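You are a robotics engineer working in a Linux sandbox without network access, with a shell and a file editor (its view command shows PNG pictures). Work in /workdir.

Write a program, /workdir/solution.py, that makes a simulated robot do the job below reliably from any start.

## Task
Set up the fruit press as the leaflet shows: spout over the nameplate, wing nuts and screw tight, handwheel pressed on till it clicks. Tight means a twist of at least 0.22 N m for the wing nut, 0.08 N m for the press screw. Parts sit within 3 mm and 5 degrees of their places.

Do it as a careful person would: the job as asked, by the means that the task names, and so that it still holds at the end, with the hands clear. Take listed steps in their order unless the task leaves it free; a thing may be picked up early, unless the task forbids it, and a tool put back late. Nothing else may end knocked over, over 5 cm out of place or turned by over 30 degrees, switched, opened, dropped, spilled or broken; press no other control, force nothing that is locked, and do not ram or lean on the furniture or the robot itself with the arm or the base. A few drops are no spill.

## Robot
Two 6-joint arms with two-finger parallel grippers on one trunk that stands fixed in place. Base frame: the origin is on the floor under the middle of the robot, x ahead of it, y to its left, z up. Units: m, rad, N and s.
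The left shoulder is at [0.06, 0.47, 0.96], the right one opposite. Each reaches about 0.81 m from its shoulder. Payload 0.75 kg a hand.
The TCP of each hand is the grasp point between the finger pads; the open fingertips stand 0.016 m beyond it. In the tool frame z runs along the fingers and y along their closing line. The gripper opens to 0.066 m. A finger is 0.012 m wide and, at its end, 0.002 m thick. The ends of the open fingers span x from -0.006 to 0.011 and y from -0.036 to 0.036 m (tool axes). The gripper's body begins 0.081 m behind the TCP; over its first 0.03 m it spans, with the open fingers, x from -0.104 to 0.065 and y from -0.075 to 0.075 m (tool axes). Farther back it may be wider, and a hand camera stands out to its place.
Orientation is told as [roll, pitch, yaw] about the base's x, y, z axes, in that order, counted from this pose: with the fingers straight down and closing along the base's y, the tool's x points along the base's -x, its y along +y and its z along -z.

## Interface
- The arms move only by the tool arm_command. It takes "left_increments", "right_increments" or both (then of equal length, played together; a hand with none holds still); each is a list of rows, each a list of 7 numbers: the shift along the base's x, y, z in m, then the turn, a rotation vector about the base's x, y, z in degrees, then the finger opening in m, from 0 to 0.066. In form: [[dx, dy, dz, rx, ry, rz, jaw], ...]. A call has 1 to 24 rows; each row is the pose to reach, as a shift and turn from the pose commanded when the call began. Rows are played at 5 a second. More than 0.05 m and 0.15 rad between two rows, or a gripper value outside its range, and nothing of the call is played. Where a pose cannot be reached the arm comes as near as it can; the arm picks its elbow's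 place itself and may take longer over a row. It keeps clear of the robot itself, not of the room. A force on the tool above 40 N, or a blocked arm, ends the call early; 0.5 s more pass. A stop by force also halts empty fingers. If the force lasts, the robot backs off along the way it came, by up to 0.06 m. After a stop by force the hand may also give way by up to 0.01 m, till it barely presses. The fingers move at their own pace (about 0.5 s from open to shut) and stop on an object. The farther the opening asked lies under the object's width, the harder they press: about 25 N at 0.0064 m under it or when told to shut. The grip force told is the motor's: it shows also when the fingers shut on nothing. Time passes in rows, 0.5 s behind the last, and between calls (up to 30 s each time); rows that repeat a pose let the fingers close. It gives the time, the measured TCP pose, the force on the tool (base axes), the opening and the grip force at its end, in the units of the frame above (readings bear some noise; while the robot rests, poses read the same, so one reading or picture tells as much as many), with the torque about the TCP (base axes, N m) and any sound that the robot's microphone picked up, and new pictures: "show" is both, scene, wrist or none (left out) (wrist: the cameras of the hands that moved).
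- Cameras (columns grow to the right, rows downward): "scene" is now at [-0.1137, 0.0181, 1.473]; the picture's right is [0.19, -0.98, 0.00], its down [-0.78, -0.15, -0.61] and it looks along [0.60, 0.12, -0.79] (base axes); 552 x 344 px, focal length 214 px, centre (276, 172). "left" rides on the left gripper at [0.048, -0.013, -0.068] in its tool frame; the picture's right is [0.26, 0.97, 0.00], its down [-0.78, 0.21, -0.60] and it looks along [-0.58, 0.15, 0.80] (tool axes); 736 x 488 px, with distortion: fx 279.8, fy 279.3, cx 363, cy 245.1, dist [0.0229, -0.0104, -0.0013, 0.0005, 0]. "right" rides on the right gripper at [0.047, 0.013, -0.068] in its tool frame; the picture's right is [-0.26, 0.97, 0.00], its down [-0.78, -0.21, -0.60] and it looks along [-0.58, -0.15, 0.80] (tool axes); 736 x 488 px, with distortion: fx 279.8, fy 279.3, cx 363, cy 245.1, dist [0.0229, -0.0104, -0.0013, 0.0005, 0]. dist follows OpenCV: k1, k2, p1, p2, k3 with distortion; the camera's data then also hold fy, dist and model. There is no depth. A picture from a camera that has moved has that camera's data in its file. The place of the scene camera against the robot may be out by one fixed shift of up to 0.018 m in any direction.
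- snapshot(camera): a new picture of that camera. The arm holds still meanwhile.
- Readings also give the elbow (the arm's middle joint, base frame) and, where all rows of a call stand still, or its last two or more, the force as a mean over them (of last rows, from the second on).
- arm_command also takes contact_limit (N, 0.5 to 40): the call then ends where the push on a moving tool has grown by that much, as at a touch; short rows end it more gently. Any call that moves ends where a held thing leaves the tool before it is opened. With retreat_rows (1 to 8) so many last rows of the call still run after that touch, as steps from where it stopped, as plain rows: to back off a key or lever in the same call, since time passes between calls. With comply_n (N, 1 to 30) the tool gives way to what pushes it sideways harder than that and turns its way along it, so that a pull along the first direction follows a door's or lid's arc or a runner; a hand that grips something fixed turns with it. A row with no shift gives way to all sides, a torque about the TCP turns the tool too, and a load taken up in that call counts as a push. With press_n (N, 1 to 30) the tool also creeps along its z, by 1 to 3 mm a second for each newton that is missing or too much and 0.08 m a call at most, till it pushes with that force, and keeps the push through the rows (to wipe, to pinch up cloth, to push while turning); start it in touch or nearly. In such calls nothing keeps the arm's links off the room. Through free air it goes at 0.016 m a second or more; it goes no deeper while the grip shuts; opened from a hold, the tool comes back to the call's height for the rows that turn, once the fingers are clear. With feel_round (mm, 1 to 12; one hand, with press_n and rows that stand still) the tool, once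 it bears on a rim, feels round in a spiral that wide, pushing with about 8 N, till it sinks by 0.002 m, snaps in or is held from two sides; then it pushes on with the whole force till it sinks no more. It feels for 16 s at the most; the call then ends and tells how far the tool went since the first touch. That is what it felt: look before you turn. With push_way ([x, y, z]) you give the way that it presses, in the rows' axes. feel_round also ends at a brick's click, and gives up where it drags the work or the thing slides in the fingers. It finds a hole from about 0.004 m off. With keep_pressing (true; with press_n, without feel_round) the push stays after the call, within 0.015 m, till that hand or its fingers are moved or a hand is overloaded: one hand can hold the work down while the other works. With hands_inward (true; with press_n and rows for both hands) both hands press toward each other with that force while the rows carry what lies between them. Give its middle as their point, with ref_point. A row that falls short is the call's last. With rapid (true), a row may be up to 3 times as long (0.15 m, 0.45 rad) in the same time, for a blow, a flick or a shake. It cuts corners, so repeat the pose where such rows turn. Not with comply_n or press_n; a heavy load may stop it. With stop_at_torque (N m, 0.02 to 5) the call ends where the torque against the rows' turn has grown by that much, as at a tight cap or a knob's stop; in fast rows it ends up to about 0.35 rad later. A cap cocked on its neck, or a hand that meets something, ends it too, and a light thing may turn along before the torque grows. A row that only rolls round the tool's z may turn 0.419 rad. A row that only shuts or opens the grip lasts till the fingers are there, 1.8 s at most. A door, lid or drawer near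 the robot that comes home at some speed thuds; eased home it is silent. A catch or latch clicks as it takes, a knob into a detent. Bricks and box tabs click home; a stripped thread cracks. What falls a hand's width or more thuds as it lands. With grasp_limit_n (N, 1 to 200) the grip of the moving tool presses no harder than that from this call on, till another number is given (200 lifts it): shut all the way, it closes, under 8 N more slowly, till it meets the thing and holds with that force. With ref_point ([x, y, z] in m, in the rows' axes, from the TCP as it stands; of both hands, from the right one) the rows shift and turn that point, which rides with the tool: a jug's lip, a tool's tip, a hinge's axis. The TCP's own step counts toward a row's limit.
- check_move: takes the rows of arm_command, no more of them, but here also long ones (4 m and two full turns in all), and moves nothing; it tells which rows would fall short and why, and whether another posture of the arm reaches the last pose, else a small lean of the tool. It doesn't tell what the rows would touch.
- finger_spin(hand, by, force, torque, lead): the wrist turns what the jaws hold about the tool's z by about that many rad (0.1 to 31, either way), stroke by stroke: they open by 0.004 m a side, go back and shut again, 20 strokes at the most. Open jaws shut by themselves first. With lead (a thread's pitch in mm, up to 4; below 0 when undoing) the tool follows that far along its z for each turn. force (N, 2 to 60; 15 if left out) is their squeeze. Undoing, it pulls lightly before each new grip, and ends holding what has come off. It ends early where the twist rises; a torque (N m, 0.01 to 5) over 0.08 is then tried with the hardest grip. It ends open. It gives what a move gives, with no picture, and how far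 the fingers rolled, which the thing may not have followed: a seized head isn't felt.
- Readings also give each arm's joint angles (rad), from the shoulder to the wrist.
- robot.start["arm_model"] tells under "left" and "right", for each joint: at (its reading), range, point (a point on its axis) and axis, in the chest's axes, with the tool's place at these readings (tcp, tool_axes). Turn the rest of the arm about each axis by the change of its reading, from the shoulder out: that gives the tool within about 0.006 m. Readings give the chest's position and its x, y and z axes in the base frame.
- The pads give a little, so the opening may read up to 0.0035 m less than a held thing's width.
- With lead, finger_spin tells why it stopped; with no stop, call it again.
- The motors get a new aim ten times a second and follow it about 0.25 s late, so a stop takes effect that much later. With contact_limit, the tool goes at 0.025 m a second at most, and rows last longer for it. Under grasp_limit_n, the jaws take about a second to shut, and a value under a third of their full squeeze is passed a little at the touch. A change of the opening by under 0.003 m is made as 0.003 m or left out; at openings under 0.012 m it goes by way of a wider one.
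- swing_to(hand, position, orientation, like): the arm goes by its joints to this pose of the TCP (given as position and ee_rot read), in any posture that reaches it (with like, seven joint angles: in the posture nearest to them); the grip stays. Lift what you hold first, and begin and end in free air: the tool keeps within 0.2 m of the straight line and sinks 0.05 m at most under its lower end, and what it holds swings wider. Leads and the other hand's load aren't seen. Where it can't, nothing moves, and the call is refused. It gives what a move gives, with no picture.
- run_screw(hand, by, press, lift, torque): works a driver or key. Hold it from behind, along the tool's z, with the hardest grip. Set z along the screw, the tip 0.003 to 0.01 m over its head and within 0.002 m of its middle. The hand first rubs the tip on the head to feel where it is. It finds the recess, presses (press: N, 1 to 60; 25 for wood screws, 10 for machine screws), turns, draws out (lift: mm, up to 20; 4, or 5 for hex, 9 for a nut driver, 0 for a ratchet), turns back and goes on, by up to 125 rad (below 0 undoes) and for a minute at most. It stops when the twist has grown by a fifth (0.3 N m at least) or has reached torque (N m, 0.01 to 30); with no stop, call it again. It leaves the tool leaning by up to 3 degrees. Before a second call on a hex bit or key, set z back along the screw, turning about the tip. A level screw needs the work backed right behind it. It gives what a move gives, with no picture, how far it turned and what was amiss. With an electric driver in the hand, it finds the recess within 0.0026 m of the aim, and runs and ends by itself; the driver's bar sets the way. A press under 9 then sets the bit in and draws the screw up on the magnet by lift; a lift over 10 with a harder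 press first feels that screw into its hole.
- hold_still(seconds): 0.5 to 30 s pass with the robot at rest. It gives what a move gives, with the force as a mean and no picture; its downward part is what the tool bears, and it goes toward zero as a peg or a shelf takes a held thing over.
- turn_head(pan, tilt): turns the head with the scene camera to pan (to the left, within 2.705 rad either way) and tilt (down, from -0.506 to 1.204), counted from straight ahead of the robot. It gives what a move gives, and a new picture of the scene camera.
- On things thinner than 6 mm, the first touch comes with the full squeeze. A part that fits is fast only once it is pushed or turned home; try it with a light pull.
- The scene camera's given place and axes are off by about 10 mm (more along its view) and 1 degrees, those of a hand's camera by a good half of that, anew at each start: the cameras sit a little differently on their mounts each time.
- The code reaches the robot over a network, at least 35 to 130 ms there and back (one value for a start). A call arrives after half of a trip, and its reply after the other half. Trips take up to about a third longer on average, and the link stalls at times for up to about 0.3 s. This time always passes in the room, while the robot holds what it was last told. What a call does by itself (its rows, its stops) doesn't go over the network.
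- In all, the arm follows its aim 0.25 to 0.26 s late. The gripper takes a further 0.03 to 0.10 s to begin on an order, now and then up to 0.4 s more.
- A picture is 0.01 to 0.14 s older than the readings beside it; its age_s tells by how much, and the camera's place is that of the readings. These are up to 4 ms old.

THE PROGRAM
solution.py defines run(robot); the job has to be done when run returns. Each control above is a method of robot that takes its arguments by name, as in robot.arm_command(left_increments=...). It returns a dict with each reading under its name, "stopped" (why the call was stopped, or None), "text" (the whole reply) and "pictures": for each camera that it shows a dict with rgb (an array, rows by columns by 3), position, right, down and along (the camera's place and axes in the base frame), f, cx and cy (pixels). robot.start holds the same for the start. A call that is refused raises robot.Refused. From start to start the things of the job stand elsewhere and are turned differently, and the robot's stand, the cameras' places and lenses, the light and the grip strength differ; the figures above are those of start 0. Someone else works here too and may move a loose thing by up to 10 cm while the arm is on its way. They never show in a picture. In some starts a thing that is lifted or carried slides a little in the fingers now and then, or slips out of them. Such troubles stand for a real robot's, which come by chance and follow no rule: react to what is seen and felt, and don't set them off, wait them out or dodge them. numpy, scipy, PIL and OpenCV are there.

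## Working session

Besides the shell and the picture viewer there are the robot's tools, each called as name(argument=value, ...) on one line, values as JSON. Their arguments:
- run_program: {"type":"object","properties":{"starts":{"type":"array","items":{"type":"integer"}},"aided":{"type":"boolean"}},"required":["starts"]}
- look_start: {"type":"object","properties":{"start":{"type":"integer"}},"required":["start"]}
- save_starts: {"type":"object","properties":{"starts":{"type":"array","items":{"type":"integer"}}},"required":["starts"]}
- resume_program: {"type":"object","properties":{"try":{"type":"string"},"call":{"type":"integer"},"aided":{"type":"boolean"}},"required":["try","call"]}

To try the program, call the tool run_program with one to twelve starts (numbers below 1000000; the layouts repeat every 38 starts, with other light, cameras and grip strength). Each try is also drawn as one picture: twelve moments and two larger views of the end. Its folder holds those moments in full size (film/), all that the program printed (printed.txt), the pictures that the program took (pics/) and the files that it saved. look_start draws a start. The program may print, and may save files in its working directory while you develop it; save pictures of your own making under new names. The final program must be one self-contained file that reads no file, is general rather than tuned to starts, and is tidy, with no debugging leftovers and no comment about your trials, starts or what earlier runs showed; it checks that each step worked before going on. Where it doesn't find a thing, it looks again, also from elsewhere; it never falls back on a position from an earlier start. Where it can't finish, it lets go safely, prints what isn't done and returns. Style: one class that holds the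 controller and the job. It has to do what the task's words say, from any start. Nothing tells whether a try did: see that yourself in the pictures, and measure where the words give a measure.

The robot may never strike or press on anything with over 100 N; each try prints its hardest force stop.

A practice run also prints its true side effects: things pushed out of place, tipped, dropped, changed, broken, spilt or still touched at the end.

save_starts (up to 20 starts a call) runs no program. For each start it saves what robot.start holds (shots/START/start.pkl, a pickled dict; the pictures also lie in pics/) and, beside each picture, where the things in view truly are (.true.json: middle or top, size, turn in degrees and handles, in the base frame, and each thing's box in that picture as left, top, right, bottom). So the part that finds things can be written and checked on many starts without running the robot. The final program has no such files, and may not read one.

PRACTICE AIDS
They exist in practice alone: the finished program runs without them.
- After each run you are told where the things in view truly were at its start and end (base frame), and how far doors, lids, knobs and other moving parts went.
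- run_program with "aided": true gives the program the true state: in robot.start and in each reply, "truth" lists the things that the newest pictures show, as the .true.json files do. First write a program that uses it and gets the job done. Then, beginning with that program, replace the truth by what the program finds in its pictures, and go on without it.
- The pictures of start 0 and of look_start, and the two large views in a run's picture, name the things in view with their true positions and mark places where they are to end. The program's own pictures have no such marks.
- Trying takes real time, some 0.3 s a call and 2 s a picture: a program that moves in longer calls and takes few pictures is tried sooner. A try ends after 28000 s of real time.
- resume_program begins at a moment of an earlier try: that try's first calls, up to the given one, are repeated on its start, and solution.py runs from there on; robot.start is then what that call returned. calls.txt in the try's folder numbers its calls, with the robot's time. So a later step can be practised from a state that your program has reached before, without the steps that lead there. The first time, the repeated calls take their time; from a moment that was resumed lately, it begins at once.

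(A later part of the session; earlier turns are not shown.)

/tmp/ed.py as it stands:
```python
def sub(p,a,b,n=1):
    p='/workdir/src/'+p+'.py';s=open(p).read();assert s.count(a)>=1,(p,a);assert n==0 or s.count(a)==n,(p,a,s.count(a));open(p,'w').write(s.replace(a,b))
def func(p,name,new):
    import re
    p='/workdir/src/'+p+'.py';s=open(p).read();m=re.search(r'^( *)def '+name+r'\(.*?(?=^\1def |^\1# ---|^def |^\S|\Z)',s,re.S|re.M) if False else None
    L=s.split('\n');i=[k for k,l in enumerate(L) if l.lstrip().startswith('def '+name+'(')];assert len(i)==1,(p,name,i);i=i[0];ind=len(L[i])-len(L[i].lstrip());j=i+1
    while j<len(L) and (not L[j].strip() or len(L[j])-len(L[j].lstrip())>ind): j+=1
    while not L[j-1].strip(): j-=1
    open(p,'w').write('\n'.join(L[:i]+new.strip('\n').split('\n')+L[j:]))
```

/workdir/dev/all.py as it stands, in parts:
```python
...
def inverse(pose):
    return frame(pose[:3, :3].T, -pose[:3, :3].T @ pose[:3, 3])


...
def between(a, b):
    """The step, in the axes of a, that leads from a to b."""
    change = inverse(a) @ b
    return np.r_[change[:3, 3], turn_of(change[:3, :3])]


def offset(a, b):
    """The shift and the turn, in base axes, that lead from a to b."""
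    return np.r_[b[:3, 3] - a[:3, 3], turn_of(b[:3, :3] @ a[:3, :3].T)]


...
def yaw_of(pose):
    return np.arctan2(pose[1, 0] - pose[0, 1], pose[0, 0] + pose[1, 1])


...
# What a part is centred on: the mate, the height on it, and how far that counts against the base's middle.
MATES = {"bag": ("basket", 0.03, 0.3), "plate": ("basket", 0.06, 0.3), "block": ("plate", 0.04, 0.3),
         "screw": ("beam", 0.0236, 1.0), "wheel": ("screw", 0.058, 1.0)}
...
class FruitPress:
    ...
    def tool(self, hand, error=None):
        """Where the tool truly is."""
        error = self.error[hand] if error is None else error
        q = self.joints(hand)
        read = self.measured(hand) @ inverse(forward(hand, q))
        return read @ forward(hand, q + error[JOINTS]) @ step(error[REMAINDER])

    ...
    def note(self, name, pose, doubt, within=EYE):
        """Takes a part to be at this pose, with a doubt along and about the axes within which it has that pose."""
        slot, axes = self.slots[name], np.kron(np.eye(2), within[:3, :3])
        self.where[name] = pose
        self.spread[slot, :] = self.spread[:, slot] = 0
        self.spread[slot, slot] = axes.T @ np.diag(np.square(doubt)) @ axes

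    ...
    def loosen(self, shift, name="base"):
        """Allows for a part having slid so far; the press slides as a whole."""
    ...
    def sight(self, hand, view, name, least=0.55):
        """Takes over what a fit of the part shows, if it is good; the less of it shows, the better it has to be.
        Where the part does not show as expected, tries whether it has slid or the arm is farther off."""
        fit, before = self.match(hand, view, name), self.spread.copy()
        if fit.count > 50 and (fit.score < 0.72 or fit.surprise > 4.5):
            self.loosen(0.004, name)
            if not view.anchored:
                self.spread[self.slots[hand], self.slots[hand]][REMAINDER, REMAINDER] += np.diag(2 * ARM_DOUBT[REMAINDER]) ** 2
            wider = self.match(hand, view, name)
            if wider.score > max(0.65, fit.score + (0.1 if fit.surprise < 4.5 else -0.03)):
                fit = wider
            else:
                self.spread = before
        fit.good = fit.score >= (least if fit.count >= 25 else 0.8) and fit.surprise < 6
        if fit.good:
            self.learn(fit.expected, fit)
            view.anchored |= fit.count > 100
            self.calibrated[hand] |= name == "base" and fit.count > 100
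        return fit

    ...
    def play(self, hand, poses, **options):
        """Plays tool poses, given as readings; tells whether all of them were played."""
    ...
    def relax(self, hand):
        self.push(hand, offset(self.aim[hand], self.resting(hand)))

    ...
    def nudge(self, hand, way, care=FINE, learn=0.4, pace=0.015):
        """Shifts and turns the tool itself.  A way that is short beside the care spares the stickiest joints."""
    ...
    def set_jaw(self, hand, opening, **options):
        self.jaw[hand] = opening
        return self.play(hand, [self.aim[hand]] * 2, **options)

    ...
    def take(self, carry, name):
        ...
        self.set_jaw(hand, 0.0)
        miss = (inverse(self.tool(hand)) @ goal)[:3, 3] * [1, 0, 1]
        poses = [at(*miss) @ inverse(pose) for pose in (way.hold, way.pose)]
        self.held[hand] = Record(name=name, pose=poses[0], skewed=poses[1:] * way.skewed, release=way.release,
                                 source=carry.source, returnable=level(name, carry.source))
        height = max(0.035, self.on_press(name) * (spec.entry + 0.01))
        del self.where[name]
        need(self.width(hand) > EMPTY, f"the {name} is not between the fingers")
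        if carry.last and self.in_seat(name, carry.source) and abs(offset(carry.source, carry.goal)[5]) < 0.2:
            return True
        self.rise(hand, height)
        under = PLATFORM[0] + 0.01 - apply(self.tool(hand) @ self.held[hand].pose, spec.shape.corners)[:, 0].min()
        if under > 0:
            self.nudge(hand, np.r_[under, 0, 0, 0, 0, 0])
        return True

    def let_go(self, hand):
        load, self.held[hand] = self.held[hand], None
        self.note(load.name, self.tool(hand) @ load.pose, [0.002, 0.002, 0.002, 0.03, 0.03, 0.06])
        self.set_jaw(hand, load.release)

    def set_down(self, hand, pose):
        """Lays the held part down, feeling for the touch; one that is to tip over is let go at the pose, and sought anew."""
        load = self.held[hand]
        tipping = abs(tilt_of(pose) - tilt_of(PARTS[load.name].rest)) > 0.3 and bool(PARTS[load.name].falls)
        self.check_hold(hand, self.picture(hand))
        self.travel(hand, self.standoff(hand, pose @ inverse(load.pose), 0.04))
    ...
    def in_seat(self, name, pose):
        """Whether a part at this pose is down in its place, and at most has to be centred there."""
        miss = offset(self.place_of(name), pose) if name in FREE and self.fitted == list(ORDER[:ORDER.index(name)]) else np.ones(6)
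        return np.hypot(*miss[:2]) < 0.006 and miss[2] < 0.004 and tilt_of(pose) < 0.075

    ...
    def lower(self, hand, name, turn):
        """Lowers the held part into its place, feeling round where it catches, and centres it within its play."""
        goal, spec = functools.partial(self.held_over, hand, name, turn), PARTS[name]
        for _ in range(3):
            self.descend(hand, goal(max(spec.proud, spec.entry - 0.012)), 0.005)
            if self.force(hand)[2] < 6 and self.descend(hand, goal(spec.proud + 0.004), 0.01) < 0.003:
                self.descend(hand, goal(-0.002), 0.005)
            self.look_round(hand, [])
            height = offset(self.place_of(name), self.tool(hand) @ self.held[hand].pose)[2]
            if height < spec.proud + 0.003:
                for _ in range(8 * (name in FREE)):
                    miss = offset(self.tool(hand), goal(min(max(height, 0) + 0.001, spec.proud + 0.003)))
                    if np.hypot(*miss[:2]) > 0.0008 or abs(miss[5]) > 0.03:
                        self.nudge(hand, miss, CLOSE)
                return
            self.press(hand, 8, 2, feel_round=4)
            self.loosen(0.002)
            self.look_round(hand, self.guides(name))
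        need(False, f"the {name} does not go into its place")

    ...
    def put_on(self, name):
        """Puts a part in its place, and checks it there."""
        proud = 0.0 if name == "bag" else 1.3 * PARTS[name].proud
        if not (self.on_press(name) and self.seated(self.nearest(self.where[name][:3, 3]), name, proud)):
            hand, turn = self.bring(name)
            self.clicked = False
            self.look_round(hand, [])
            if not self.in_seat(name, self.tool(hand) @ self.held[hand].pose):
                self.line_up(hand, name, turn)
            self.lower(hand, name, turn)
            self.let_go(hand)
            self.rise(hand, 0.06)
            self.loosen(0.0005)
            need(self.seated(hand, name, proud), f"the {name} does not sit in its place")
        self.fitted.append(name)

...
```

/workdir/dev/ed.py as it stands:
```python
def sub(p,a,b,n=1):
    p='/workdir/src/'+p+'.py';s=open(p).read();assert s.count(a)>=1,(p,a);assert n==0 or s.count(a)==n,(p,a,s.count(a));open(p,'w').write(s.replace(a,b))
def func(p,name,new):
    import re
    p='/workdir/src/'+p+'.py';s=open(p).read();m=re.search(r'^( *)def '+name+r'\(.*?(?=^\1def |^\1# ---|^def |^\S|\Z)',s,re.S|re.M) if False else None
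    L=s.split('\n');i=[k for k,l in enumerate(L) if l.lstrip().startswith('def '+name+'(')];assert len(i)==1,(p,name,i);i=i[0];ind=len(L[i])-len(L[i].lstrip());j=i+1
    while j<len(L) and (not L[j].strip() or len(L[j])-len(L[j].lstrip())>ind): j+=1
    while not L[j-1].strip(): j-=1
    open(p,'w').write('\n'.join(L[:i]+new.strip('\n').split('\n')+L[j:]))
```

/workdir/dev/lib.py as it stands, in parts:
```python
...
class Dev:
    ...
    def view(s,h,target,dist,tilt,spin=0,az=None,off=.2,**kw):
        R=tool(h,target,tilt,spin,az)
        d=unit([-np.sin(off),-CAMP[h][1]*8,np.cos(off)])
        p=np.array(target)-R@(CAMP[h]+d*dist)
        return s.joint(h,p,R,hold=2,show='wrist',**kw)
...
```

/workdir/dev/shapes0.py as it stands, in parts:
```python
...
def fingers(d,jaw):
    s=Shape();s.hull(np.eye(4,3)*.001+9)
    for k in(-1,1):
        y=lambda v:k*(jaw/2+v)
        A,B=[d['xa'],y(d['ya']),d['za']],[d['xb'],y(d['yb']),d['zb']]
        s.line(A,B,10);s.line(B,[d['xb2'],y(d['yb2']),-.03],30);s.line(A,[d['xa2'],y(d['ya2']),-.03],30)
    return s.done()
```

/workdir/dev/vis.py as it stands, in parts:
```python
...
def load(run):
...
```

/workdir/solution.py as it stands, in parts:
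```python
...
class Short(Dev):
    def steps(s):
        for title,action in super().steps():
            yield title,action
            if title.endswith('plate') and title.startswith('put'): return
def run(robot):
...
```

```bash
cd /workdir/dev; grep -n "loosen" ../src/*.py; python3 - <<'E'
from ed import *
func('e_ctl','loosen','''    def loosen(self, shift, name=None):
        """Allows for a part having slid so far, or else the press as a whole."""
        centre, rates = at(*self.where[name or "base"][:3, 3]), np.zeros((len(self.spread), 3))
        slides = [centre @ slide @ inverse(centre) for slide in (at(1e-5), at(y=1e-5), at(yaw=2e-4 if name else 7e-5))]
        for other in [name] if name else ["base"] + list(filter(self.on_press, PARTS)):
            rates[self.slots[other]] = np.transpose([between(self.where[other], slide @ self.where[other]) for slide in slides])
        self.spread += rates @ rates.T * (shift / 1e-5) ** 2

    def jostle(self, shift):
        """Allows for the press having been pushed so far, and its loose parts within their play."""
        self.loosen(shift)
        for name in set(FREE) & set(self.fitted) & set(self.where):
            self.loosen(0.001, name)
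''')
sub('e_ctl','''            self.loosen(0.004, name)
''','''            alone = name not in ["base"] + self.fitted or (name in FREE and view.anchored)
            self.loosen(0.004, name if alone else None)
''')
sub('g_job','''            self.loosen(0.002)
''','''            self.jostle(0.002)
''')
sub('g_job','''            self.loosen(0.0005)
''','''            self.jostle(0.0005)
''')
sub('g_job','''                        self.nudge(hand, miss, CLOSE)
                return
''','''                        self.nudge(hand, miss, CLOSE)
                if name in FREE:
                    self.relax(hand)
                return
''')
func('f_skill','let_go','''    def let_go(self, hand):
        """Opens the fingers.  The bag, whose lean is hard to see, comes to stand upright."""
        load, self.held[hand] = self.held[hand], None
        pose = self.tool(hand) @ load.pose
        if load.name == "bag":
            self.note(load.name, at(*pose[:3, 3], yaw_of(pose)), [0.002, 0.002, 0.001, 0.005, 0.005, 0.06])
        else:
            self.note(load.name, pose, [0.002, 0.002, 0.002, 0.03, 0.03, 0.06])
        self.set_jaw(hand, load.release)
''')
sub('f_skill','''        if carry.last and self.in_seat(name, carry.source) and abs(offset(carry.source, carry.goal)[5]) < 0.2:
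            return True
''','''        if carry.last and self.in_seat(name, carry.source):
            carry.goal = carry.goal if spec.period else carry.source
            if abs(offset(carry.source, carry.goal)[5]) < 0.2:
                return True
''')
sub('d_const','"plate": ("basket", 0.06, 0.3)','"plate": ("basket", 0.06, 0.0)')
E
grep -n "loosen" ../src/*.py; cat ../src/f_tow.py
```

```text
../src/e_ctl.py:86:    def loosen(self, shift, name="base"):
../src/e_ctl.py:193:            self.loosen(0.004, name)
../src/g_job.py:87:            self.loosen(0.002)
../src/g_job.py:126:            self.loosen(0.0005)
../src/g_job.py:162:        self.loosen(0.0003)
../src/e_ctl.py:86:    def loosen(self, shift, name=None):
../src/e_ctl.py:96:        self.loosen(shift)
../src/e_ctl.py:98:            self.loosen(0.001, name)
../src/e_ctl.py:199:            self.loosen(0.004, name if alone else None)
../src/g_job.py:164:        self.loosen(0.0003)
    # ------------------------------------------------------------ drawing the base within reach

    def span(self, point, hands=HANDS):
        return min(np.hypot(*(point - SHOULDER[hand])[:2]) for hand in hands)

    def nearest(self, point):
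        return min(HANDS, key=lambda hand: self.span(point, [hand]))

    def out_of_reach(self, base):
        """By how much the worst of the studs and the middle is too far for an upright hand."""
        return max(self.span(apply(base, [side, 0, 0])) for side in (-0.1, 0.0, 0.1)) - UPRIGHT_REACH

    def jut(self, base):
        """By how much the base's corners jut out over the table's front edge."""
        return self.table[0][0] - base[0, 3] + np.abs(base[0, :2]) @ (0.129, 0.079)

    def overhang(self, base):
        """By how much the base stands too far to the front: for the robot's platform, or to rest firmly on the table."""
        front = self.table[0][0]
        return max(self.jut(base) + PLATFORM[0] + 0.015 - front, front - base[0, 3] + max(0.06, 0.085 * abs(base[0, 0])))

    def next_pull(self, base, goal):
        """The post that has the farther way to go, and the next stretch of that way."""
        ways = {side: apply(goal, [side, 0, 0]) - apply(base, [side, 0, 0]) for side in (-0.1, 0.1)}
        side = max(ways, key=lambda key: (self.span(apply(base, [key, 0, 0])) < 0.73, np.linalg.norm(ways[key])))
        return side, ways[side] * [1, 1, 0] * min(1, 0.07 / (np.linalg.norm(ways[side]) + 1e-9))

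    def towed(self, base, side, way):
        """The poses that the base passes as one post is drawn along a way."""
        poses, count = [base], int(np.linalg.norm(way) / 0.02) + 1
        for _ in range(count):
            turn = side * (poses[-1][:3, 1] @ way) / count / (0.12**2 + side**2)
            poses.append(at(*way / count) @ poses[-1] @ at(side, yaw=turn) @ at(-side))
        return poses[1:]

    def tow_way(self, goal):
        """The poses that the base passes on its way to a goal."""
        poses = [self.where["base"]]
        while len(poses) < 80 and np.linalg.norm(self.next_pull(poses[-1], goal)[1]) > 0.008:
            poses += self.towed(poses[-1], *self.next_pull(poses[-1], goal))
        return poses

    def in_way(self, poses):
        """The things that the base would come near in passing these poses."""
        backs, names = np.array([inverse(pose)[:2] for pose in poses]), []
        for name in [name for name in self.where if name != "base"]:
            rim = backs[..., :3] @ apply(self.where[name], PARTS[name].footprint).T + backs[..., 3:]
            gaps = np.linalg.norm(np.maximum(np.abs(rim) - [[0.129], [0.079]], 0), axis=1).min(1)
            if gaps.min() < min(0.015, gaps[0] - 0.003):
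                names.append(name)
        return names

    def boxed_in(self, goal):
        """The things that could hardly be taken any more from beside a press at the goal."""
        names = []
        for name in ORDER:
            if np.linalg.norm(offset(goal, self.where[name])[:2]) < 0.32:
                poses, every = self.alike(name, self.where[name]), choices(name)
                later = np.vstack([self.obstacles("base", *ORDER[:ORDER.index(name) + 1]), self.press_before(name, goal)])
                before, after = (min([np.inf] + [hold.cost for hold in self.holds(name, poses, 0.03, points, every, True).values()])
                                 for points in (self.obstacles(name), later))
                if after > max(before + 1, 2.5):
                    names.append(name)
        return names

    def rehearse(self, goal):
        """How hard the carries would be with the base at a goal, worked out on a copy of what is known."""
        plan, costs = copy.copy(self), []
        plan.where, plan.fitted = dict(self.where), []
        for base in (self.where["base"], goal):
            plan.where["base"] = base
            for name in dict.fromkeys(plan.boxed_in(goal) + plan.in_way(plan.tow_way(goal))):
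                carry = plan.plan_carry(name, [], plan.tow_way(goal))
                if carry.cost < np.inf:
                    plan.where[name] = carry.goal
                    costs.append(carry.cost)
            if plan.in_way(plan.tow_way(goal)):
                return np.inf
        for name in ORDER:
            if name == NUTS[0]:
                plan.share_studs()
            costs.append(min(plan.plan_carry(name, plan.goals(name)).cost, 50))
            plan.where[name] = plan.place_of(name)
            plan.fitted.append(name)
        self.log('REHEARSE', mm(offset(self.where['base'], goal))[[0, 1, 5]], np.round(costs, 1))
        return np.maximum(np.array(costs) - 2, 0).sum()

    def tow_goals(self):
        """Places for the base within reach, with the work of getting it there; the easiest first."""
        base, options = self.where["base"], []
        grid = itertools.product(np.arange(0.28, 0.56, 0.01), np.arange(-0.2, 0.26, 0.015), np.arange(-10, 11) * PI / 18)
        for goal in [base] + [at(x, y, TABLE, yaw_of(base) + yaw) for x, y, yaw in grid]:
            if self.overhang(goal) < 0.01 * (goal is base) and self.out_of_reach(goal) < -0.008:
                ways = [np.linalg.norm(apply(goal, [side, 0, 0]) - apply(base, [side, 0, 0])) for side in STUDS]
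                lopsided = max(self.span(goal[:3, 3], [hand]) - span for hand, span in zip(HANDS, (0.62, 0.58)))
                cost = 0.5 * sum(ways) + 0.1 * (goal is not base) + 0.1 * goal[0, 0] ** 2
                cost += np.maximum([lopsided, self.jut(goal), self.out_of_reach(goal) + 0.025], 0) @ (6, 1, 6)
                options.append(Record(cost=cost, goal=goal, checked=False))
        queue = [(option.cost, k) for k, option in enumerate(options)]
        heapq.heapify(queue)
        while queue:
            cost, k = heapq.heappop(queue)
            if options[k].checked:
                yield cost, options[k].goal
                continue
            poses, options[k].checked = self.tow_way(options[k].goal), True
            if np.linalg.norm(offset(poses[-1], options[k].goal)[:2]) < 0.01 and max(map(self.overhang, poses)) < 0.012:
                names = self.in_way(poses)
                if "holder" not in names:
                    heapq.heappush(queue, (cost + 0.15 * (len(names) + ("pan" in names)), k))

    def plan_tow(self):
        """The place for the base that takes the least work, now and later."""
        best, tried = Record(cost=np.inf), []
        for cost, goal in self.tow_goals():
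            if cost + 0.25 > best.cost or len(tried) >= (6 if best.cost < 2 else 20):
                break
            if all((np.abs(offset(goal, other)) > (0.03, 0.04, 1, 1, 1, 0.25)).any() for other in tried):
                tried.append(goal)
                best = min(best, Record(cost=cost + 0.05 * self.rehearse(goal), goal=goal), key=lambda option: option.cost)
        need(best.cost < np.inf, "there is no place within reach for the base")
        return best.goal

    def plan_pull(self, side, way):
        """The hand and the tool pose that hold a post best over a stretch."""
        base, options = self.where["base"], []
        cloud = PARTS["base"].shape.cloud
        cloud = cloud[(np.hypot(cloud[:, 0] - side, cloud[:, 1]) > 0.01) | (cloud[:, 2] > 0.13)]
        loose, end = self.obstacles("base"), self.towed(base, side, way)[-1]
        for hand, height, turn, lean in itertools.product(HANDS, (0.075, 0.1), np.arange(-3, 4) * 0.35, (0.85, 1.0, 1.15, 1.3)):
            spot = apply(base, [side, 0, height])
            pose = pointing(spot, self.bearing(hand, spot) + turn, lean) @ at(-0.002, 0, 0.01)
            stations = (pose @ at(z=-0.06), pose, at(*way) @ pose)
            cost = max(self.strain(hand, station, 0.0) for station in stations) + 0.3 * abs(turn) + 10 * height
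            options.append((cost, hand, stations))
        for cost, hand, stations in sorted(options, key=lambda option: option[0]):
            if cost < np.inf and all(
                    min(self.clearance(station, 0.05, np.vstack([loose, apply(place, cloud)])), self.headroom(station, 0.05)) > 0.008
                    for station, place in zip(stations, (base, base, end))):
                return hand, inverse(base) @ stations[1]
        return None, None

    def drag(self, hand, way):
        """Draws what the hand holds along the table, leading the soft arm a little more with each move."""
        goal = at(*way) @ self.tool(hand)
        for _ in range(14):
            miss, now = offset(self.tool(hand), goal), self.measured(hand)
            left = miss[:3] @ unit(way)
            if left < 0.006 or self.width(hand) < 0.01 or np.linalg.norm(self.force(hand)) > 32:
                break
            miss[:3] -= unit(way) * max(left - 0.02, 0)
            lead = backward(hand, moved(now, miss)) - backward(hand, now)
            self.push(hand, offset(self.aim[hand], forward(hand, backward(hand, self.aim[hand]) + lead)))
        self.relax(hand)

    def pull(self, side, way):
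        """Takes the base by a post, draws that along a way, and sees where the base has got to."""
        hand, grip = self.plan_pull(side, way)
        need(hand, "there is no way to hold a post of the base")
        self.stand_by(hand)
        self.jaw[hand] = 0.05
        self.travel(hand, self.where["base"] @ grip @ at(z=-0.06))
        view = self.picture(hand)
        need(self.sight(hand, view, "base").good, "the base is not where it was")
        self.check_neighbours(hand, view, "base")
        self.settle(hand, self.where["base"] @ grip @ at(z=-0.04), 2 * FAIR, 1)
        self.settle(hand, self.where["base"] @ grip, 2 * FAIR, 2)
        self.set_jaw(hand, 0.0)
        start = self.tool(hand)
        self.drag(hand, way)
        drawn = offset(start, self.tool(hand))[:3] * [1, 1, 0]
        self.log('PULLED', hand, side, way, drawn, self.width(hand))
        poses = self.towed(self.where["base"], side, drawn)[::-1] + [self.where["base"]]
        self.set_jaw(hand, 0.05)
        self.nudge(hand, offset(self.tool(hand), self.tool(hand) @ at(z=-0.06)))
        need(self.sight_among(hand, self.picture(hand), "base", poses, [0.008, 0.01, 0.0005, 0.002, 0.002, 0.08]),
             "the base is not where it should have got to")

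    def clear_for(self, goal):
        """Lays aside what a press at the goal would box in, as far as that can be reached."""
        for name in self.boxed_in(goal):
            poses = self.tow_way(goal)
            if self.plan_carry(name, [], poses).cost < np.inf:
                self.fetch(name, [], poses)

    def tow(self):
        """Clears the way and draws the empty base to where upright hands reach all of it."""
        self.find_missing()
        goal = self.plan_tow()
        self.log('TOW', mm(offset(self.where['base'], goal)))
        self.clear_for(goal)
        for _ in range(25):
            self.find_missing()
            side, way = self.next_pull(self.where["base"], goal)
            if self.out_of_reach(self.where["base"]) < 0 and np.linalg.norm(way) < 0.02:
                return self.clear_for(self.where["base"])
            poses = self.tow_way(goal)
            for name in self.in_way(poses)[:1]:
                need(name != "holder", "the holder stands in the base's way")
                self.fetch(name, [], poses)
                break
            else:
                self.pull(side, way)
        need(False, "the base does not get within reach")
```

```bash
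cd /workdir; sed -i "s/title.endswith('plate') and/title.endswith('block') and/" solution.py; cat solution.py; cat dev/smoke.py | head -20
```

```text
import sys; sys.path.insert(0,'/workdir/dev')
from core import *
class Short(Dev):
    def steps(s):
        for title,action in super().steps():
            yield title,action
            if title.endswith('block') and title.startswith('put'): return
def run(robot):
    Short(Logger(robot)).work()
"ideal robot with stubbed vision: exercises the code paths"
from core import *
class Ideal:
    class Refused(Exception): pass
    def __init__(r): r.n=0
    def bind(r,s): r.s=s;r.aim=dict(s.aim)
    def reply(r):
        s=r.s;d=dict(s.reading);d['stopped']=None;d['text']='';d['heard']=None;r.n+=1
        for h in HANDS:
            T=r.aim[h];q=backward(h,T);T=forward(h,q-(s.lag(h,q,1)+s.lag(h,q,-1))/2);q=backward(h,T)
            d[h+'_position']=T[:3,3];d[h+'_ee_rot']=Rotation.from_matrix((T@rot_y(PI))[:3,:3]).as_euler('xyz');d[h+'_joint angles']=np.insert(q*MIRROR[h],2,0)
            d[h+'_force']=np.zeros(3);d[h+'_gripper_width']=max(s.jaw[h],.02)
        return d
    def arm_command(r,**k):
        for h in HANDS:
            if h+'_increments' in k:
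                row=np.array(k[h+'_increments'][-1]);r.aim[h]=moved(r.s.aim[h],np.r_[row[:3],np.radians(row[3:6])])
        return r.reply()
class Blind(Quiet):
    def picture(s,hand): return Record()
```

run_program(starts=[366,387,392,393,394,395,396,397,398,399,400,401], aided=true)

```text
start 366: the program ran to its end; ended at 566 s after 356 calls; force stops 0; side effects: none; picture: runs/054_start366/film.png
truly, at the start (base frame, m): press base middle [0.594, -0.063, 0.833], turned 174.0 degrees; juice pan middle [0.518, 0.184, 0.752], turned 85.0 degrees; slatted basket middle [0.653, -0.243, 0.775], turned -88.0 degrees; apple pulp bag middle [0.602, -0.37, 0.77], turned 6.0 degrees; pressing plate middle [0.512, 0.363, 0.763], turned 70.0 degrees; thrust block middle [0.384, 0.379, 0.753], turned 112.0 degrees; press beam middle [0.388, -0.046, 0.752], turned -71.0 degrees; wing nut middle [0.351, 0.184, 0.75], turned 110.0 degrees; wing nut middle [0.553, -0.513, 0.75], turned -60.0 degrees; press screw middle [0.444, -0.488, 0.751], turned 128.0 degrees; handwheel middle [0.387, -0.316, 0.75], turned -132.0 degrees; screw holder middle [0.496, -0.275, 0.765], turned -90.0 degrees
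truly, at the end (base frame, m): press base middle [0.392, -0.054, 0.833], turned 95.0 degrees; juice pan middle [0.407, -0.053, 0.782], turned 94.0 degrees; slatted basket middle [0.393, -0.053, 0.809], turned -85.0 degrees; apple pulp bag middle [0.393, -0.054, 0.804], turned 36.0 degrees; pressing plate middle [0.392, -0.054, 0.839], turned -117.0 degrees; thrust block middle [0.391, -0.053, 0.865], turned 130.0 degrees; press beam middle [0.426, -0.411, 0.752], turned 180.0 degrees; wing nut middle [0.351, 0.184, 0.75], turned 110.0 degrees; wing nut middle [0.553, -0.513, 0.75], turned -60.0 degrees; press screw middle [0.444, -0.488, 0.751], turned 128.0 degrees; handwheel middle [0.387, -0.316, 0.75], turned -132.0 degrees; screw holder middle [0.496, -0.275, 0.765], turned -90.0 degrees
The fruit press is set up.

start 387: the program ran to its end; ended at 471 s after 301 calls; force stops 0; side effects: none; picture: runs/054_start387/film.png
truly, at the start (base frame, m): press base middle [0.458, -0.091, 0.833], turned -35.0 degrees; juice pan middle [0.552, 0.161, 0.752], turned 8.0 degrees; slatted basket middle [0.553, -0.339, 0.775], turned 178.0 degrees; apple pulp bag middle [0.599, -0.511, 0.77], turned -54.0 degrees; pressing plate middle [0.376, 0.274, 0.763], turned 96.0 degrees; thrust block middle [0.334, 0.126, 0.753], turned 172.0 degrees; press beam middle [0.237, 0.05, 0.752], turned -92.0 degrees; wing nut middle [0.38, 0.358, 0.75], turned 15.0 degrees; wing nut middle [0.449, -0.301, 0.75], turned -54.0 degrees; press screw middle [0.394, -0.605, 0.751], turned -31.0 degrees; handwheel middle [0.289, -0.453, 0.75], turned 177.0 degrees; screw holder middle [0.396, -0.375, 0.765], turned -90.0 degrees
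truly, at the end (base frame, m): press base middle [0.384, -0.045, 0.833], turned -71.0 degrees; juice pan middle [0.37, -0.05, 0.782], turned -71.0 degrees; slatted basket middle [0.386, -0.044, 0.809], turned -116.0 degrees; apple pulp bag middle [0.385, -0.045, 0.804], turned 3.0 degrees; pressing plate middle [0.385, -0.044, 0.839], turned 36.0 degrees; thrust block middle [0.385, -0.045, 0.865], turned -94.0 degrees; press beam middle [0.333, 0.2, 0.752], turned -23.0 degrees; wing nut middle [0.38, 0.358, 0.75], turned 15.0 degrees; wing nut middle [0.449, -0.301, 0.75], turned -54.0 degrees; press screw middle [0.394, -0.605, 0.751], turned -31.0 degrees; handwheel middle [0.289, -0.453, 0.75], turned 177.0 degrees; screw holder middle [0.396, -0.375, 0.765], turned -90.0 degrees
The fruit press is set up.

start 392: the program ran to its end; ended at 674 s after 435 calls; force stops 0; side effects: none; picture: runs/054_start392/film.png
truly, at the start (base frame, m): press base middle [0.522, 0.006, 0.833], turned -91.0 degrees; juice pan middle [0.568, 0.414, 0.752], turned 41.0 degrees; slatted basket middle [0.694, -0.235, 0.775], turned -50.0 degrees; apple pulp bag middle [0.565, -0.419, 0.77], turned -12.0 degrees; pressing plate middle [0.366, 0.413, 0.763], turned -95.0 degrees; thrust block middle [0.383, 0.214, 0.753], turned 167.0 degrees; press beam middle [0.337, -0.029, 0.752], turned -70.0 degrees; wing nut middle [0.656, 0.143, 0.75], turned -120.0 degrees; wing nut middle [0.487, -0.213, 0.75], turned 157.0 degrees; press screw middle [0.46, -0.346, 0.751], turned 45.0 degrees; handwheel middle [0.343, -0.408, 0.75], turned -37.0 degrees; screw holder middle [0.446, -0.275, 0.765], turned -90.0 degrees
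truly, at the end (base frame, m): press base middle [0.399, -0.057, 0.833], turned -82.0 degrees; juice pan middle [0.384, -0.059, 0.782], turned -83.0 degrees; slatted basket middle [0.399, -0.056, 0.809], turned -55.0 degrees; apple pulp bag middle [0.399, -0.057, 0.804], turned 21.0 degrees; pressing plate middle [0.398, -0.056, 0.839], turned 60.0 degrees; thrust block middle [0.398, -0.056, 0.865], turned -165.0 degrees; press beam middle [0.397, -0.371, 0.752], turned 112.0 degrees; wing nut middle [0.656, 0.143, 0.75], turned -120.0 degrees; wing nut middle [0.487, -0.213, 0.75], turned 157.0 degrees; press screw middle [0.46, -0.346, 0.751], turned 45.0 degrees; handwheel middle [0.343, -0.408, 0.75], turned -37.0 degrees; screw holder middle [0.446, -0.275, 0.765], turned -90.0 degrees
draw the base within reach: the arm was stopped on its way
put on the basket: the basket does not sit in its place
put on the bag: the bag does not sit in its place
The fruit press is set up.

start 393: the program ran to its end; ended at 507 s after 320 calls; force stops 0; side effects: none; picture: runs/054_start393/film.png
truly, at the start (base frame, m): press base middle [0.499, -0.028, 0.833], turned -86.0 degrees; juice pan middle [0.528, 0.244, 0.752], turned -106.0 degrees; slatted basket middle [0.538, -0.287, 0.775], turned 83.0 degrees; apple pulp bag middle [0.459, -0.436, 0.77], turned 21.0 degrees; pressing plate middle [0.443, 0.45, 0.763], turned -86.0 degrees; thrust block middle [0.277, 0.163, 0.753], turned 86.0 degrees; press beam middle [0.258, -0.159, 0.752], turned -88.0 degrees; wing nut middle [0.37, 0.097, 0.75], turned 21.0 degrees; wing nut middle [0.268, -0.328, 0.75], turned -99.0 degrees; press screw middle [0.35, -0.149, 0.751], turned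 -14.0 degrees; handwheel middle [0.608, -0.429, 0.75], turned -166.0 degrees; screw holder middle [0.396, -0.325, 0.765], turned -90.0 degrees; fruit press leaflet middle [0.736, -0.107, 0.873], turned -91.0 degrees
truly, at the end (base frame, m): press base middle [0.375, -0.083, 0.833], turned -86.0 degrees; juice pan middle [0.36, -0.084, 0.782], turned -86.0 degrees; slatted basket middle [0.374, -0.082, 0.809], turned 125.0 degrees; apple pulp bag middle [0.376, -0.085, 0.804], turned 51.0 degrees; pressing plate middle [0.375, -0.082, 0.839], turned 66.0 degrees; thrust block middle [0.375, -0.083, 0.865], turned 166.0 degrees; press beam middle [0.258, -0.159, 0.752], turned -88.0 degrees; wing nut middle [0.37, 0.097, 0.75], turned 21.0 degrees; wing nut middle [0.268, -0.328, 0.75], turned -99.0 degrees; press screw middle [0.378, -0.4, 0.751], turned 23.0 degrees; handwheel middle [0.608, -0.429, 0.75], turned -166.0 degrees; screw holder middle [0.396, -0.325, 0.765], turned -90.0 degrees
The fruit press is set up.

start 394: the program ran to its end; ended at 502 s after 326 calls; force stops 0; side effects: none; picture: runs/054_start394/film.png
truly, at the start (base frame, m): press base middle [0.494, -0.041, 0.833], turned -83.0 degrees; juice pan middle [0.516, 0.209, 0.752], turned -97.0 degrees; slatted basket middle [0.659, -0.373, 0.775], turned -81.0 degrees; apple pulp bag middle [0.403, -0.501, 0.77], turned 79.0 degrees; pressing plate middle [0.534, 0.438, 0.763], turned 124.0 degrees; thrust block middle [0.345, 0.409, 0.753], turned -11.0 degrees; press beam middle [0.317, -0.012, 0.752], turned -69.0 degrees; wing nut middle [0.381, 0.236, 0.75], turned 73.0 degrees; wing nut middle [0.352, -0.188, 0.75], turned 99.0 degrees;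 press screw middle [0.621, -0.221, 0.751], turned -175.0 degrees; handwheel middle [0.51, -0.467, 0.75], turned -41.0 degrees; screw holder middle [0.446, -0.325, 0.765], turned -90.0 degrees
truly, at the end (base frame, m): press base middle [0.408, -0.06, 0.833], turned -64.0 degrees; juice pan middle [0.394, -0.067, 0.782], turned -64.0 degrees; slatted basket middle [0.409, -0.059, 0.809], turned 51.0 degrees; apple pulp bag middle [0.408, -0.06, 0.804], turned 132.0 degrees; pressing plate middle [0.407, -0.058, 0.839], turned -106.0 degrees; thrust block middle [0.407, -0.058, 0.865], turned -132.0 degrees; press beam middle [0.519, 0.343, 0.752], turned -23.0 degrees; wing nut middle [0.381, 0.236, 0.75], turned 73.0 degrees; wing nut middle [0.352, -0.188, 0.75], turned 99.0 degrees; press screw middle [0.621, -0.221, 0.751], turned -175.0 degrees; handwheel middle [0.51, -0.467, 0.75], turned -41.0 degrees; screw holder middle [0.446, -0.325, 0.765], turned -90.0 degrees
The fruit press is set up.

start 395: the program ran to its end; ended at 635 s after 418 calls; force stops 0; side effects: none; picture: runs/054_start395/film.png
truly, at the start (base frame, m): press base middle [0.58, -0.104, 0.833], turned -90.0 degrees; juice pan middle [0.633, 0.193, 0.752], turned -89.0 degrees; slatted basket middle [0.611, -0.341, 0.775], turned -142.0 degrees; apple pulp bag middle [0.608, -0.535, 0.77], turned 101.0 degrees; pressing plate middle [0.513, 0.378, 0.763], turned 8.0 degrees; thrust block middle [0.473, 0.091, 0.753], turned -21.0 degrees; press beam middle [0.407, -0.162, 0.752], turned -87.0 degrees; wing nut middle [0.439, -0.001, 0.75], turned 35.0 degrees; wing nut middle [0.45, -0.608, 0.75], turned -117.0 degrees; press screw middle [0.414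, -0.367, 0.751], turned -74.0 degrees; handwheel middle [0.462, -0.484, 0.75], turned -50.0 degrees; screw holder middle [0.496, -0.375, 0.765], turned -90.0 degrees
truly, at the end (base frame, m): press base middle [0.385, -0.047, 0.833], turned -86.0 degrees; juice pan middle [0.371, -0.049, 0.782], turned -86.0 degrees; slatted basket middle [0.385, -0.047, 0.809], turned -74.0 degrees; apple pulp bag middle [0.385, -0.046, 0.804], turned 168.0 degrees; pressing plate middle [0.385, -0.047, 0.839], turned -30.0 degrees; thrust block middle [0.385, -0.047, 0.865], turned -29.0 degrees; press beam middle [0.429, -0.554, 0.752], turned 180.0 degrees; wing nut middle [0.444, -0.268, 0.75], turned 0.0 degrees; wing nut middle [0.45, -0.608, 0.75], turned -117.0 degrees; press screw middle [0.414, -0.367, 0.751], turned -74.0 degrees; handwheel middle [0.462, -0.484, 0.75], turned -50.0 degrees; screw holder middle [0.496, -0.375, 0.765], turned -90.0 degrees
put on the bag: the hand was stopped
The fruit press is set up.

start 396: the program ran to its end; ended at 492 s after 329 calls; force stops 0; side effects: none; picture: runs/054_start396/film.png
truly, at the start (base frame, m): press base middle [0.466, 0.028, 0.833], turned -91.0 degrees; juice pan middle [0.574, 0.345, 0.752], turned 2.0 degrees; slatted basket middle [0.618, -0.191, 0.775], turned 106.0 degrees; apple pulp bag middle [0.646, -0.415, 0.77], turned 122.0 degrees; pressing plate middle [0.441, 0.507, 0.763], turned -134.0 degrees; thrust block middle [0.453, 0.241, 0.753], turned 68.0 degrees; press beam middle [0.333, 0.062, 0.752], turned 94.0 degrees; wing nut middle [0.399, -0.144, 0.75], turned -135.0 degrees; wing nut middle [0.606, 0.05, 0.75], turned -29.0 degrees; press screw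 middle [0.445, -0.398, 0.751], turned -164.0 degrees; handwheel middle [0.368, -0.231, 0.75], turned 56.0 degrees; screw holder middle [0.446, -0.275, 0.765], turned -90.0 degrees
truly, at the end (base frame, m): press base middle [0.322, 0.035, 0.833], turned -86.0 degrees; juice pan middle [0.307, 0.034, 0.782], turned -86.0 degrees; slatted basket middle [0.323, 0.035, 0.809], turned 98.0 degrees; pressing plate middle [0.322, 0.035, 0.839], turned 170.0 degrees; thrust block middle [0.322, 0.034, 0.865], turned 42.0 degrees; press beam middle [0.587, 0.477, 0.752], turned -159.0 degrees; wing nut middle [0.399, -0.144, 0.75], turned -135.0 degrees; wing nut middle [0.606, 0.05, 0.75], turned -29.0 degrees; press screw middle [0.445, -0.398, 0.751], turned -164.0 degrees; handwheel middle [0.368, -0.231, 0.75], turned 56.0 degrees; screw holder middle [0.446, -0.275, 0.765], turned -90.0 degrees
The fruit press is set up.

start 397: the program ran to its end; ended at 1567 s after 881 calls; force stops 0; side effects: none; picture: runs/054_start397/film.png
truly, at the start (base frame, m): press base middle [0.445, 0.146, 0.833], turned -78.0 degrees; juice pan middle [0.489, 0.413, 0.752], turned -107.0 degrees; slatted basket middle [0.485, -0.072, 0.775], turned -83.0 degrees; apple pulp bag middle [0.447, -0.361, 0.77], turned -2.0 degrees; pressing plate middle [0.506, 0.576, 0.763], turned 15.0 degrees; thrust block middle [0.333, 0.392, 0.753], turned 38.0 degrees; press beam middle [0.294, 0.085, 0.752], turned 86.0 degrees; wing nut middle [0.255, 0.252, 0.75], turned 110.0 degrees; wing nut middle [0.583, -0.179, 0.75], turned -48.0 degrees; press screw middle [0.599, 0.041, 0.751], turned -153.0 degrees; handwheel middle [0.356, -0.275, 0.75],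 turned 6.0 degrees; screw holder middle [0.396, -0.175, 0.765], turned -90.0 degrees
truly, at the end (base frame, m): press base middle [0.338, 0.032, 0.833], turned -56.0 degrees; juice pan middle [0.325, 0.023, 0.782], turned -56.0 degrees; slatted basket middle [0.338, 0.032, 0.809], turned -178.0 degrees; pressing plate middle [0.338, 0.031, 0.839], turned -61.0 degrees; thrust block middle [0.352, 0.31, 0.765], turned -89.0 degrees; press beam middle [0.331, 0.572, 0.752], turned -158.0 degrees; wing nut middle [0.255, 0.252, 0.75], turned 110.0 degrees; wing nut middle [0.583, -0.179, 0.75], turned -48.0 degrees; press screw middle [0.599, 0.041, 0.751], turned -153.0 degrees; handwheel middle [0.356, -0.275, 0.75], turned 6.0 degrees; screw holder middle [0.396, -0.175, 0.765], turned -90.0 degrees
put on the pan: the press is not where it was
put on the pan: the pan is not held as it should be
put on the pan: the pan does not go into its place
put on the pan: the pan does not sit in its place
put on the block: the arm was stopped on its way
put on the block: not found: block
put on the block: the arm was stopped on its way
put on the block: the arm was stopped on its way
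put on the block: the arm was stopped on its way
put on the block: the arm was stopped on its way
Not done: put on the block

start 398: the program ran to its end; ended at 406 s after 257 calls; force stops 0; side effects: none; picture: runs/054_start398/film.png
truly, at the start (base frame, m): press base middle [0.426, -0.032, 0.833], turned -95.0 degrees; juice pan middle [0.551, 0.318, 0.752], turned 83.0 degrees; slatted basket middle [0.321, -0.402, 0.775], turned 116.0 degrees; apple pulp bag middle [0.491, -0.27, 0.77], turned -98.0 degrees; pressing plate middle [0.364, 0.401, 0.763], turned -83.0 degrees; thrust block middle [0.279, 0.267, 0.753], turned 10.0 degrees; press beam middle [0.28, -0.022, 0.752], turned -94.0 degrees; wing nut middle [0.431, 0.173, 0.75], turned -161.0 degrees; wing nut middle [0.335, 0.144, 0.75], turned -70.0 degrees; press screw middle [0.549, -0.436, 0.751], turned 102.0 degrees; handwheel middle [0.313, -0.225, 0.75], turned -46.0 degrees; screw holder middle [0.396, -0.275, 0.765], turned -90.0 degrees; fruit press leaflet middle [0.707, -0.029, 0.873], turned -91.0 degrees
truly, at the end (base frame, m): press base middle [0.401, -0.053, 0.833], turned -98.0 degrees; juice pan middle [0.386, -0.052, 0.782], turned -98.0 degrees; slatted basket middle [0.401, -0.053, 0.809], turned 170.0 degrees; apple pulp bag middle [0.401, -0.053, 0.804], turned -93.0 degrees; pressing plate middle [0.4, -0.053, 0.839], turned 90.0 degrees; thrust block middle [0.4, -0.053, 0.865], turned 66.0 degrees; press beam middle [0.28, -0.022, 0.752], turned -94.0 degrees; wing nut middle [0.431, 0.173, 0.75], turned -161.0 degrees; wing nut middle [0.335, 0.144, 0.75], turned -70.0 degrees; press screw middle [0.549, -0.436, 0.751], turned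 102.0 degrees; handwheel middle [0.313, -0.225, 0.75], turned -46.0 degrees; screw holder middle [0.396, -0.275, 0.765], turned -90.0 degrees
The fruit press is set up.

start 399: the program ran to its end; ended at 517 s after 338 calls; force stops 0; side effects: none; picture: runs/054_start399/film.png
truly, at the start (base frame, m): press base middle [0.517, 0.009, 0.833], turned -96.0 degrees; juice pan middle [0.54, 0.262, 0.752], turned -167.0 degrees; slatted basket middle [0.32, -0.436, 0.775], turned 76.0 degrees; apple pulp bag middle [0.629, -0.44, 0.77], turned 105.0 degrees; pressing plate middle [0.515, 0.446, 0.763], turned 83.0 degrees; thrust block middle [0.362, 0.278, 0.753], turned 60.0 degrees; press beam middle [0.272, 0.129, 0.752], turned -84.0 degrees; wing nut middle [0.363, 0.171, 0.75], turned 66.0 degrees; wing nut middle [0.355, -0.05, 0.75], turned 71.0 degrees; press screw middle [0.269, -0.242, 0.751], turned -116.0 degrees; handwheel middle [0.532, -0.542, 0.75], turned -107.0 degrees; screw holder middle [0.296, -0.274, 0.765], turned -129.0 degrees
truly, at the end (base frame, m): press base middle [0.408, -0.055, 0.833], turned -80.0 degrees; juice pan middle [0.394, -0.058, 0.782], turned -80.0 degrees; slatted basket middle [0.408, -0.055, 0.809], turned 151.0 degrees; apple pulp bag middle [0.408, -0.054, 0.804], turned 146.0 degrees; pressing plate middle [0.408, -0.054, 0.839], turned -104.0 degrees; thrust block middle [0.408, -0.054, 0.865], turned -22.0 degrees; press beam middle [0.276, 0.227, 0.752], turned -68.0 degrees; wing nut middle [0.363, 0.171, 0.75], turned 66.0 degrees; wing nut middle [0.423, -0.297, 0.75], turned 23.0 degrees; press screw middle [0.269, -0.242, 0.751], turned -116.0 degrees; handwheel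 middle [0.532, -0.542, 0.75], turned -107.0 degrees; screw holder middle [0.296, -0.274, 0.765], turned -129.0 degrees
The fruit press is set up.

start 400: the program ran to its end; ended at 499 s after 343 calls; force stops 0; side effects: none; picture: runs/054_start400/film.png
truly, at the start (base frame, m): press base middle [0.55, 0.028, 0.833], turned -116.0 degrees; juice pan middle [0.542, 0.321, 0.752], turned -95.0 degrees; slatted basket middle [0.612, -0.301, 0.775], turned 164.0 degrees; apple pulp bag middle [0.675, -0.441, 0.77], turned 145.0 degrees; pressing plate middle [0.391, 0.425, 0.763], turned 91.0 degrees; thrust block middle [0.363, 0.319, 0.753], turned -109.0 degrees; press beam middle [0.337, 0.07, 0.752], turned -94.0 degrees; wing nut middle [0.321, 0.236, 0.75], turned -89.0 degrees; wing nut middle [0.368, -0.121, 0.75], turned -138.0 degrees; press screw middle [0.37, -0.189, 0.751], turned -178.0 degrees; handwheel middle [0.432, -0.389, 0.75], turned -15.0 degrees; screw holder middle [0.446, -0.275, 0.765], turned -90.0 degrees
truly, at the end (base frame, m): press base middle [0.348, 0.06, 0.833], turned -94.0 degrees; juice pan middle [0.333, 0.061, 0.782], turned -95.0 degrees; slatted basket middle [0.348, 0.06, 0.809], turned -128.0 degrees; pressing plate middle [0.349, 0.059, 0.839], turned 53.0 degrees; thrust block middle [0.348, 0.059, 0.865], turned -130.0 degrees; press beam middle [0.591, 0.432, 0.752], turned 0.0 degrees; wing nut middle [0.321, 0.236, 0.75], turned -89.0 degrees; wing nut middle [0.368, -0.121, 0.75], turned -138.0 degrees; press screw middle [0.37, -0.189, 0.751], turned -178.0 degrees; handwheel middle [0.432, -0.389, 0.75], turned -15.0 degrees; screw holder middle [0.446, -0.275, 0.765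], turned -90.0 degrees
The fruit press is set up.

start 401: the program ran to its end; ended at 508 s after 322 calls; force stops 0; side effects: none; picture: runs/054_start401/film.png
truly, at the start (base frame, m): press base middle [0.496, 0.07, 0.833], turned -90.0 degrees; juice pan middle [0.52, 0.394, 0.752], turned 46.0 degrees; slatted basket middle [0.524, -0.188, 0.775], turned -123.0 degrees; apple pulp bag middle [0.549, -0.342, 0.77], turned -161.0 degrees; pressing plate middle [0.32, 0.398, 0.763], turned 70.0 degrees; thrust block middle [0.279, 0.255, 0.753], turned 59.0 degrees; press beam middle [0.309, 0.071, 0.752], turned 96.0 degrees; wing nut middle [0.398, 0.249, 0.75], turned 36.0 degrees; wing nut middle [0.261, -0.217, 0.75], turned -2.0 degrees; press screw middle [0.433, -0.474, 0.751], turned -56.0 degrees; handwheel middle [0.43, -0.38, 0.75], turned -136.0 degrees; screw holder middle [0.396, -0.225, 0.765], turned -90.0 degrees
truly, at the end (base frame, m): press base middle [0.353, 0.02, 0.833], turned -93.0 degrees; juice pan middle [0.338, 0.022, 0.782], turned -94.0 degrees; slatted basket middle [0.353, 0.02, 0.809], turned -67.0 degrees; pressing plate middle [0.354, 0.021, 0.839], turned 23.0 degrees; thrust block middle [0.353, 0.02, 0.865], turned 43.0 degrees; press beam middle [0.507, 0.276, 0.752], turned 156.0 degrees; wing nut middle [0.261, -0.217, 0.75], turned -2.0 degrees; press screw middle [0.433, -0.474, 0.751], turned -56.0 degrees; handwheel middle [0.43, -0.38, 0.75], turned -136.0 degrees; screw holder middle [0.396, -0.225, 0.765], turned -90.0 degrees
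The fruit press is set up.
```

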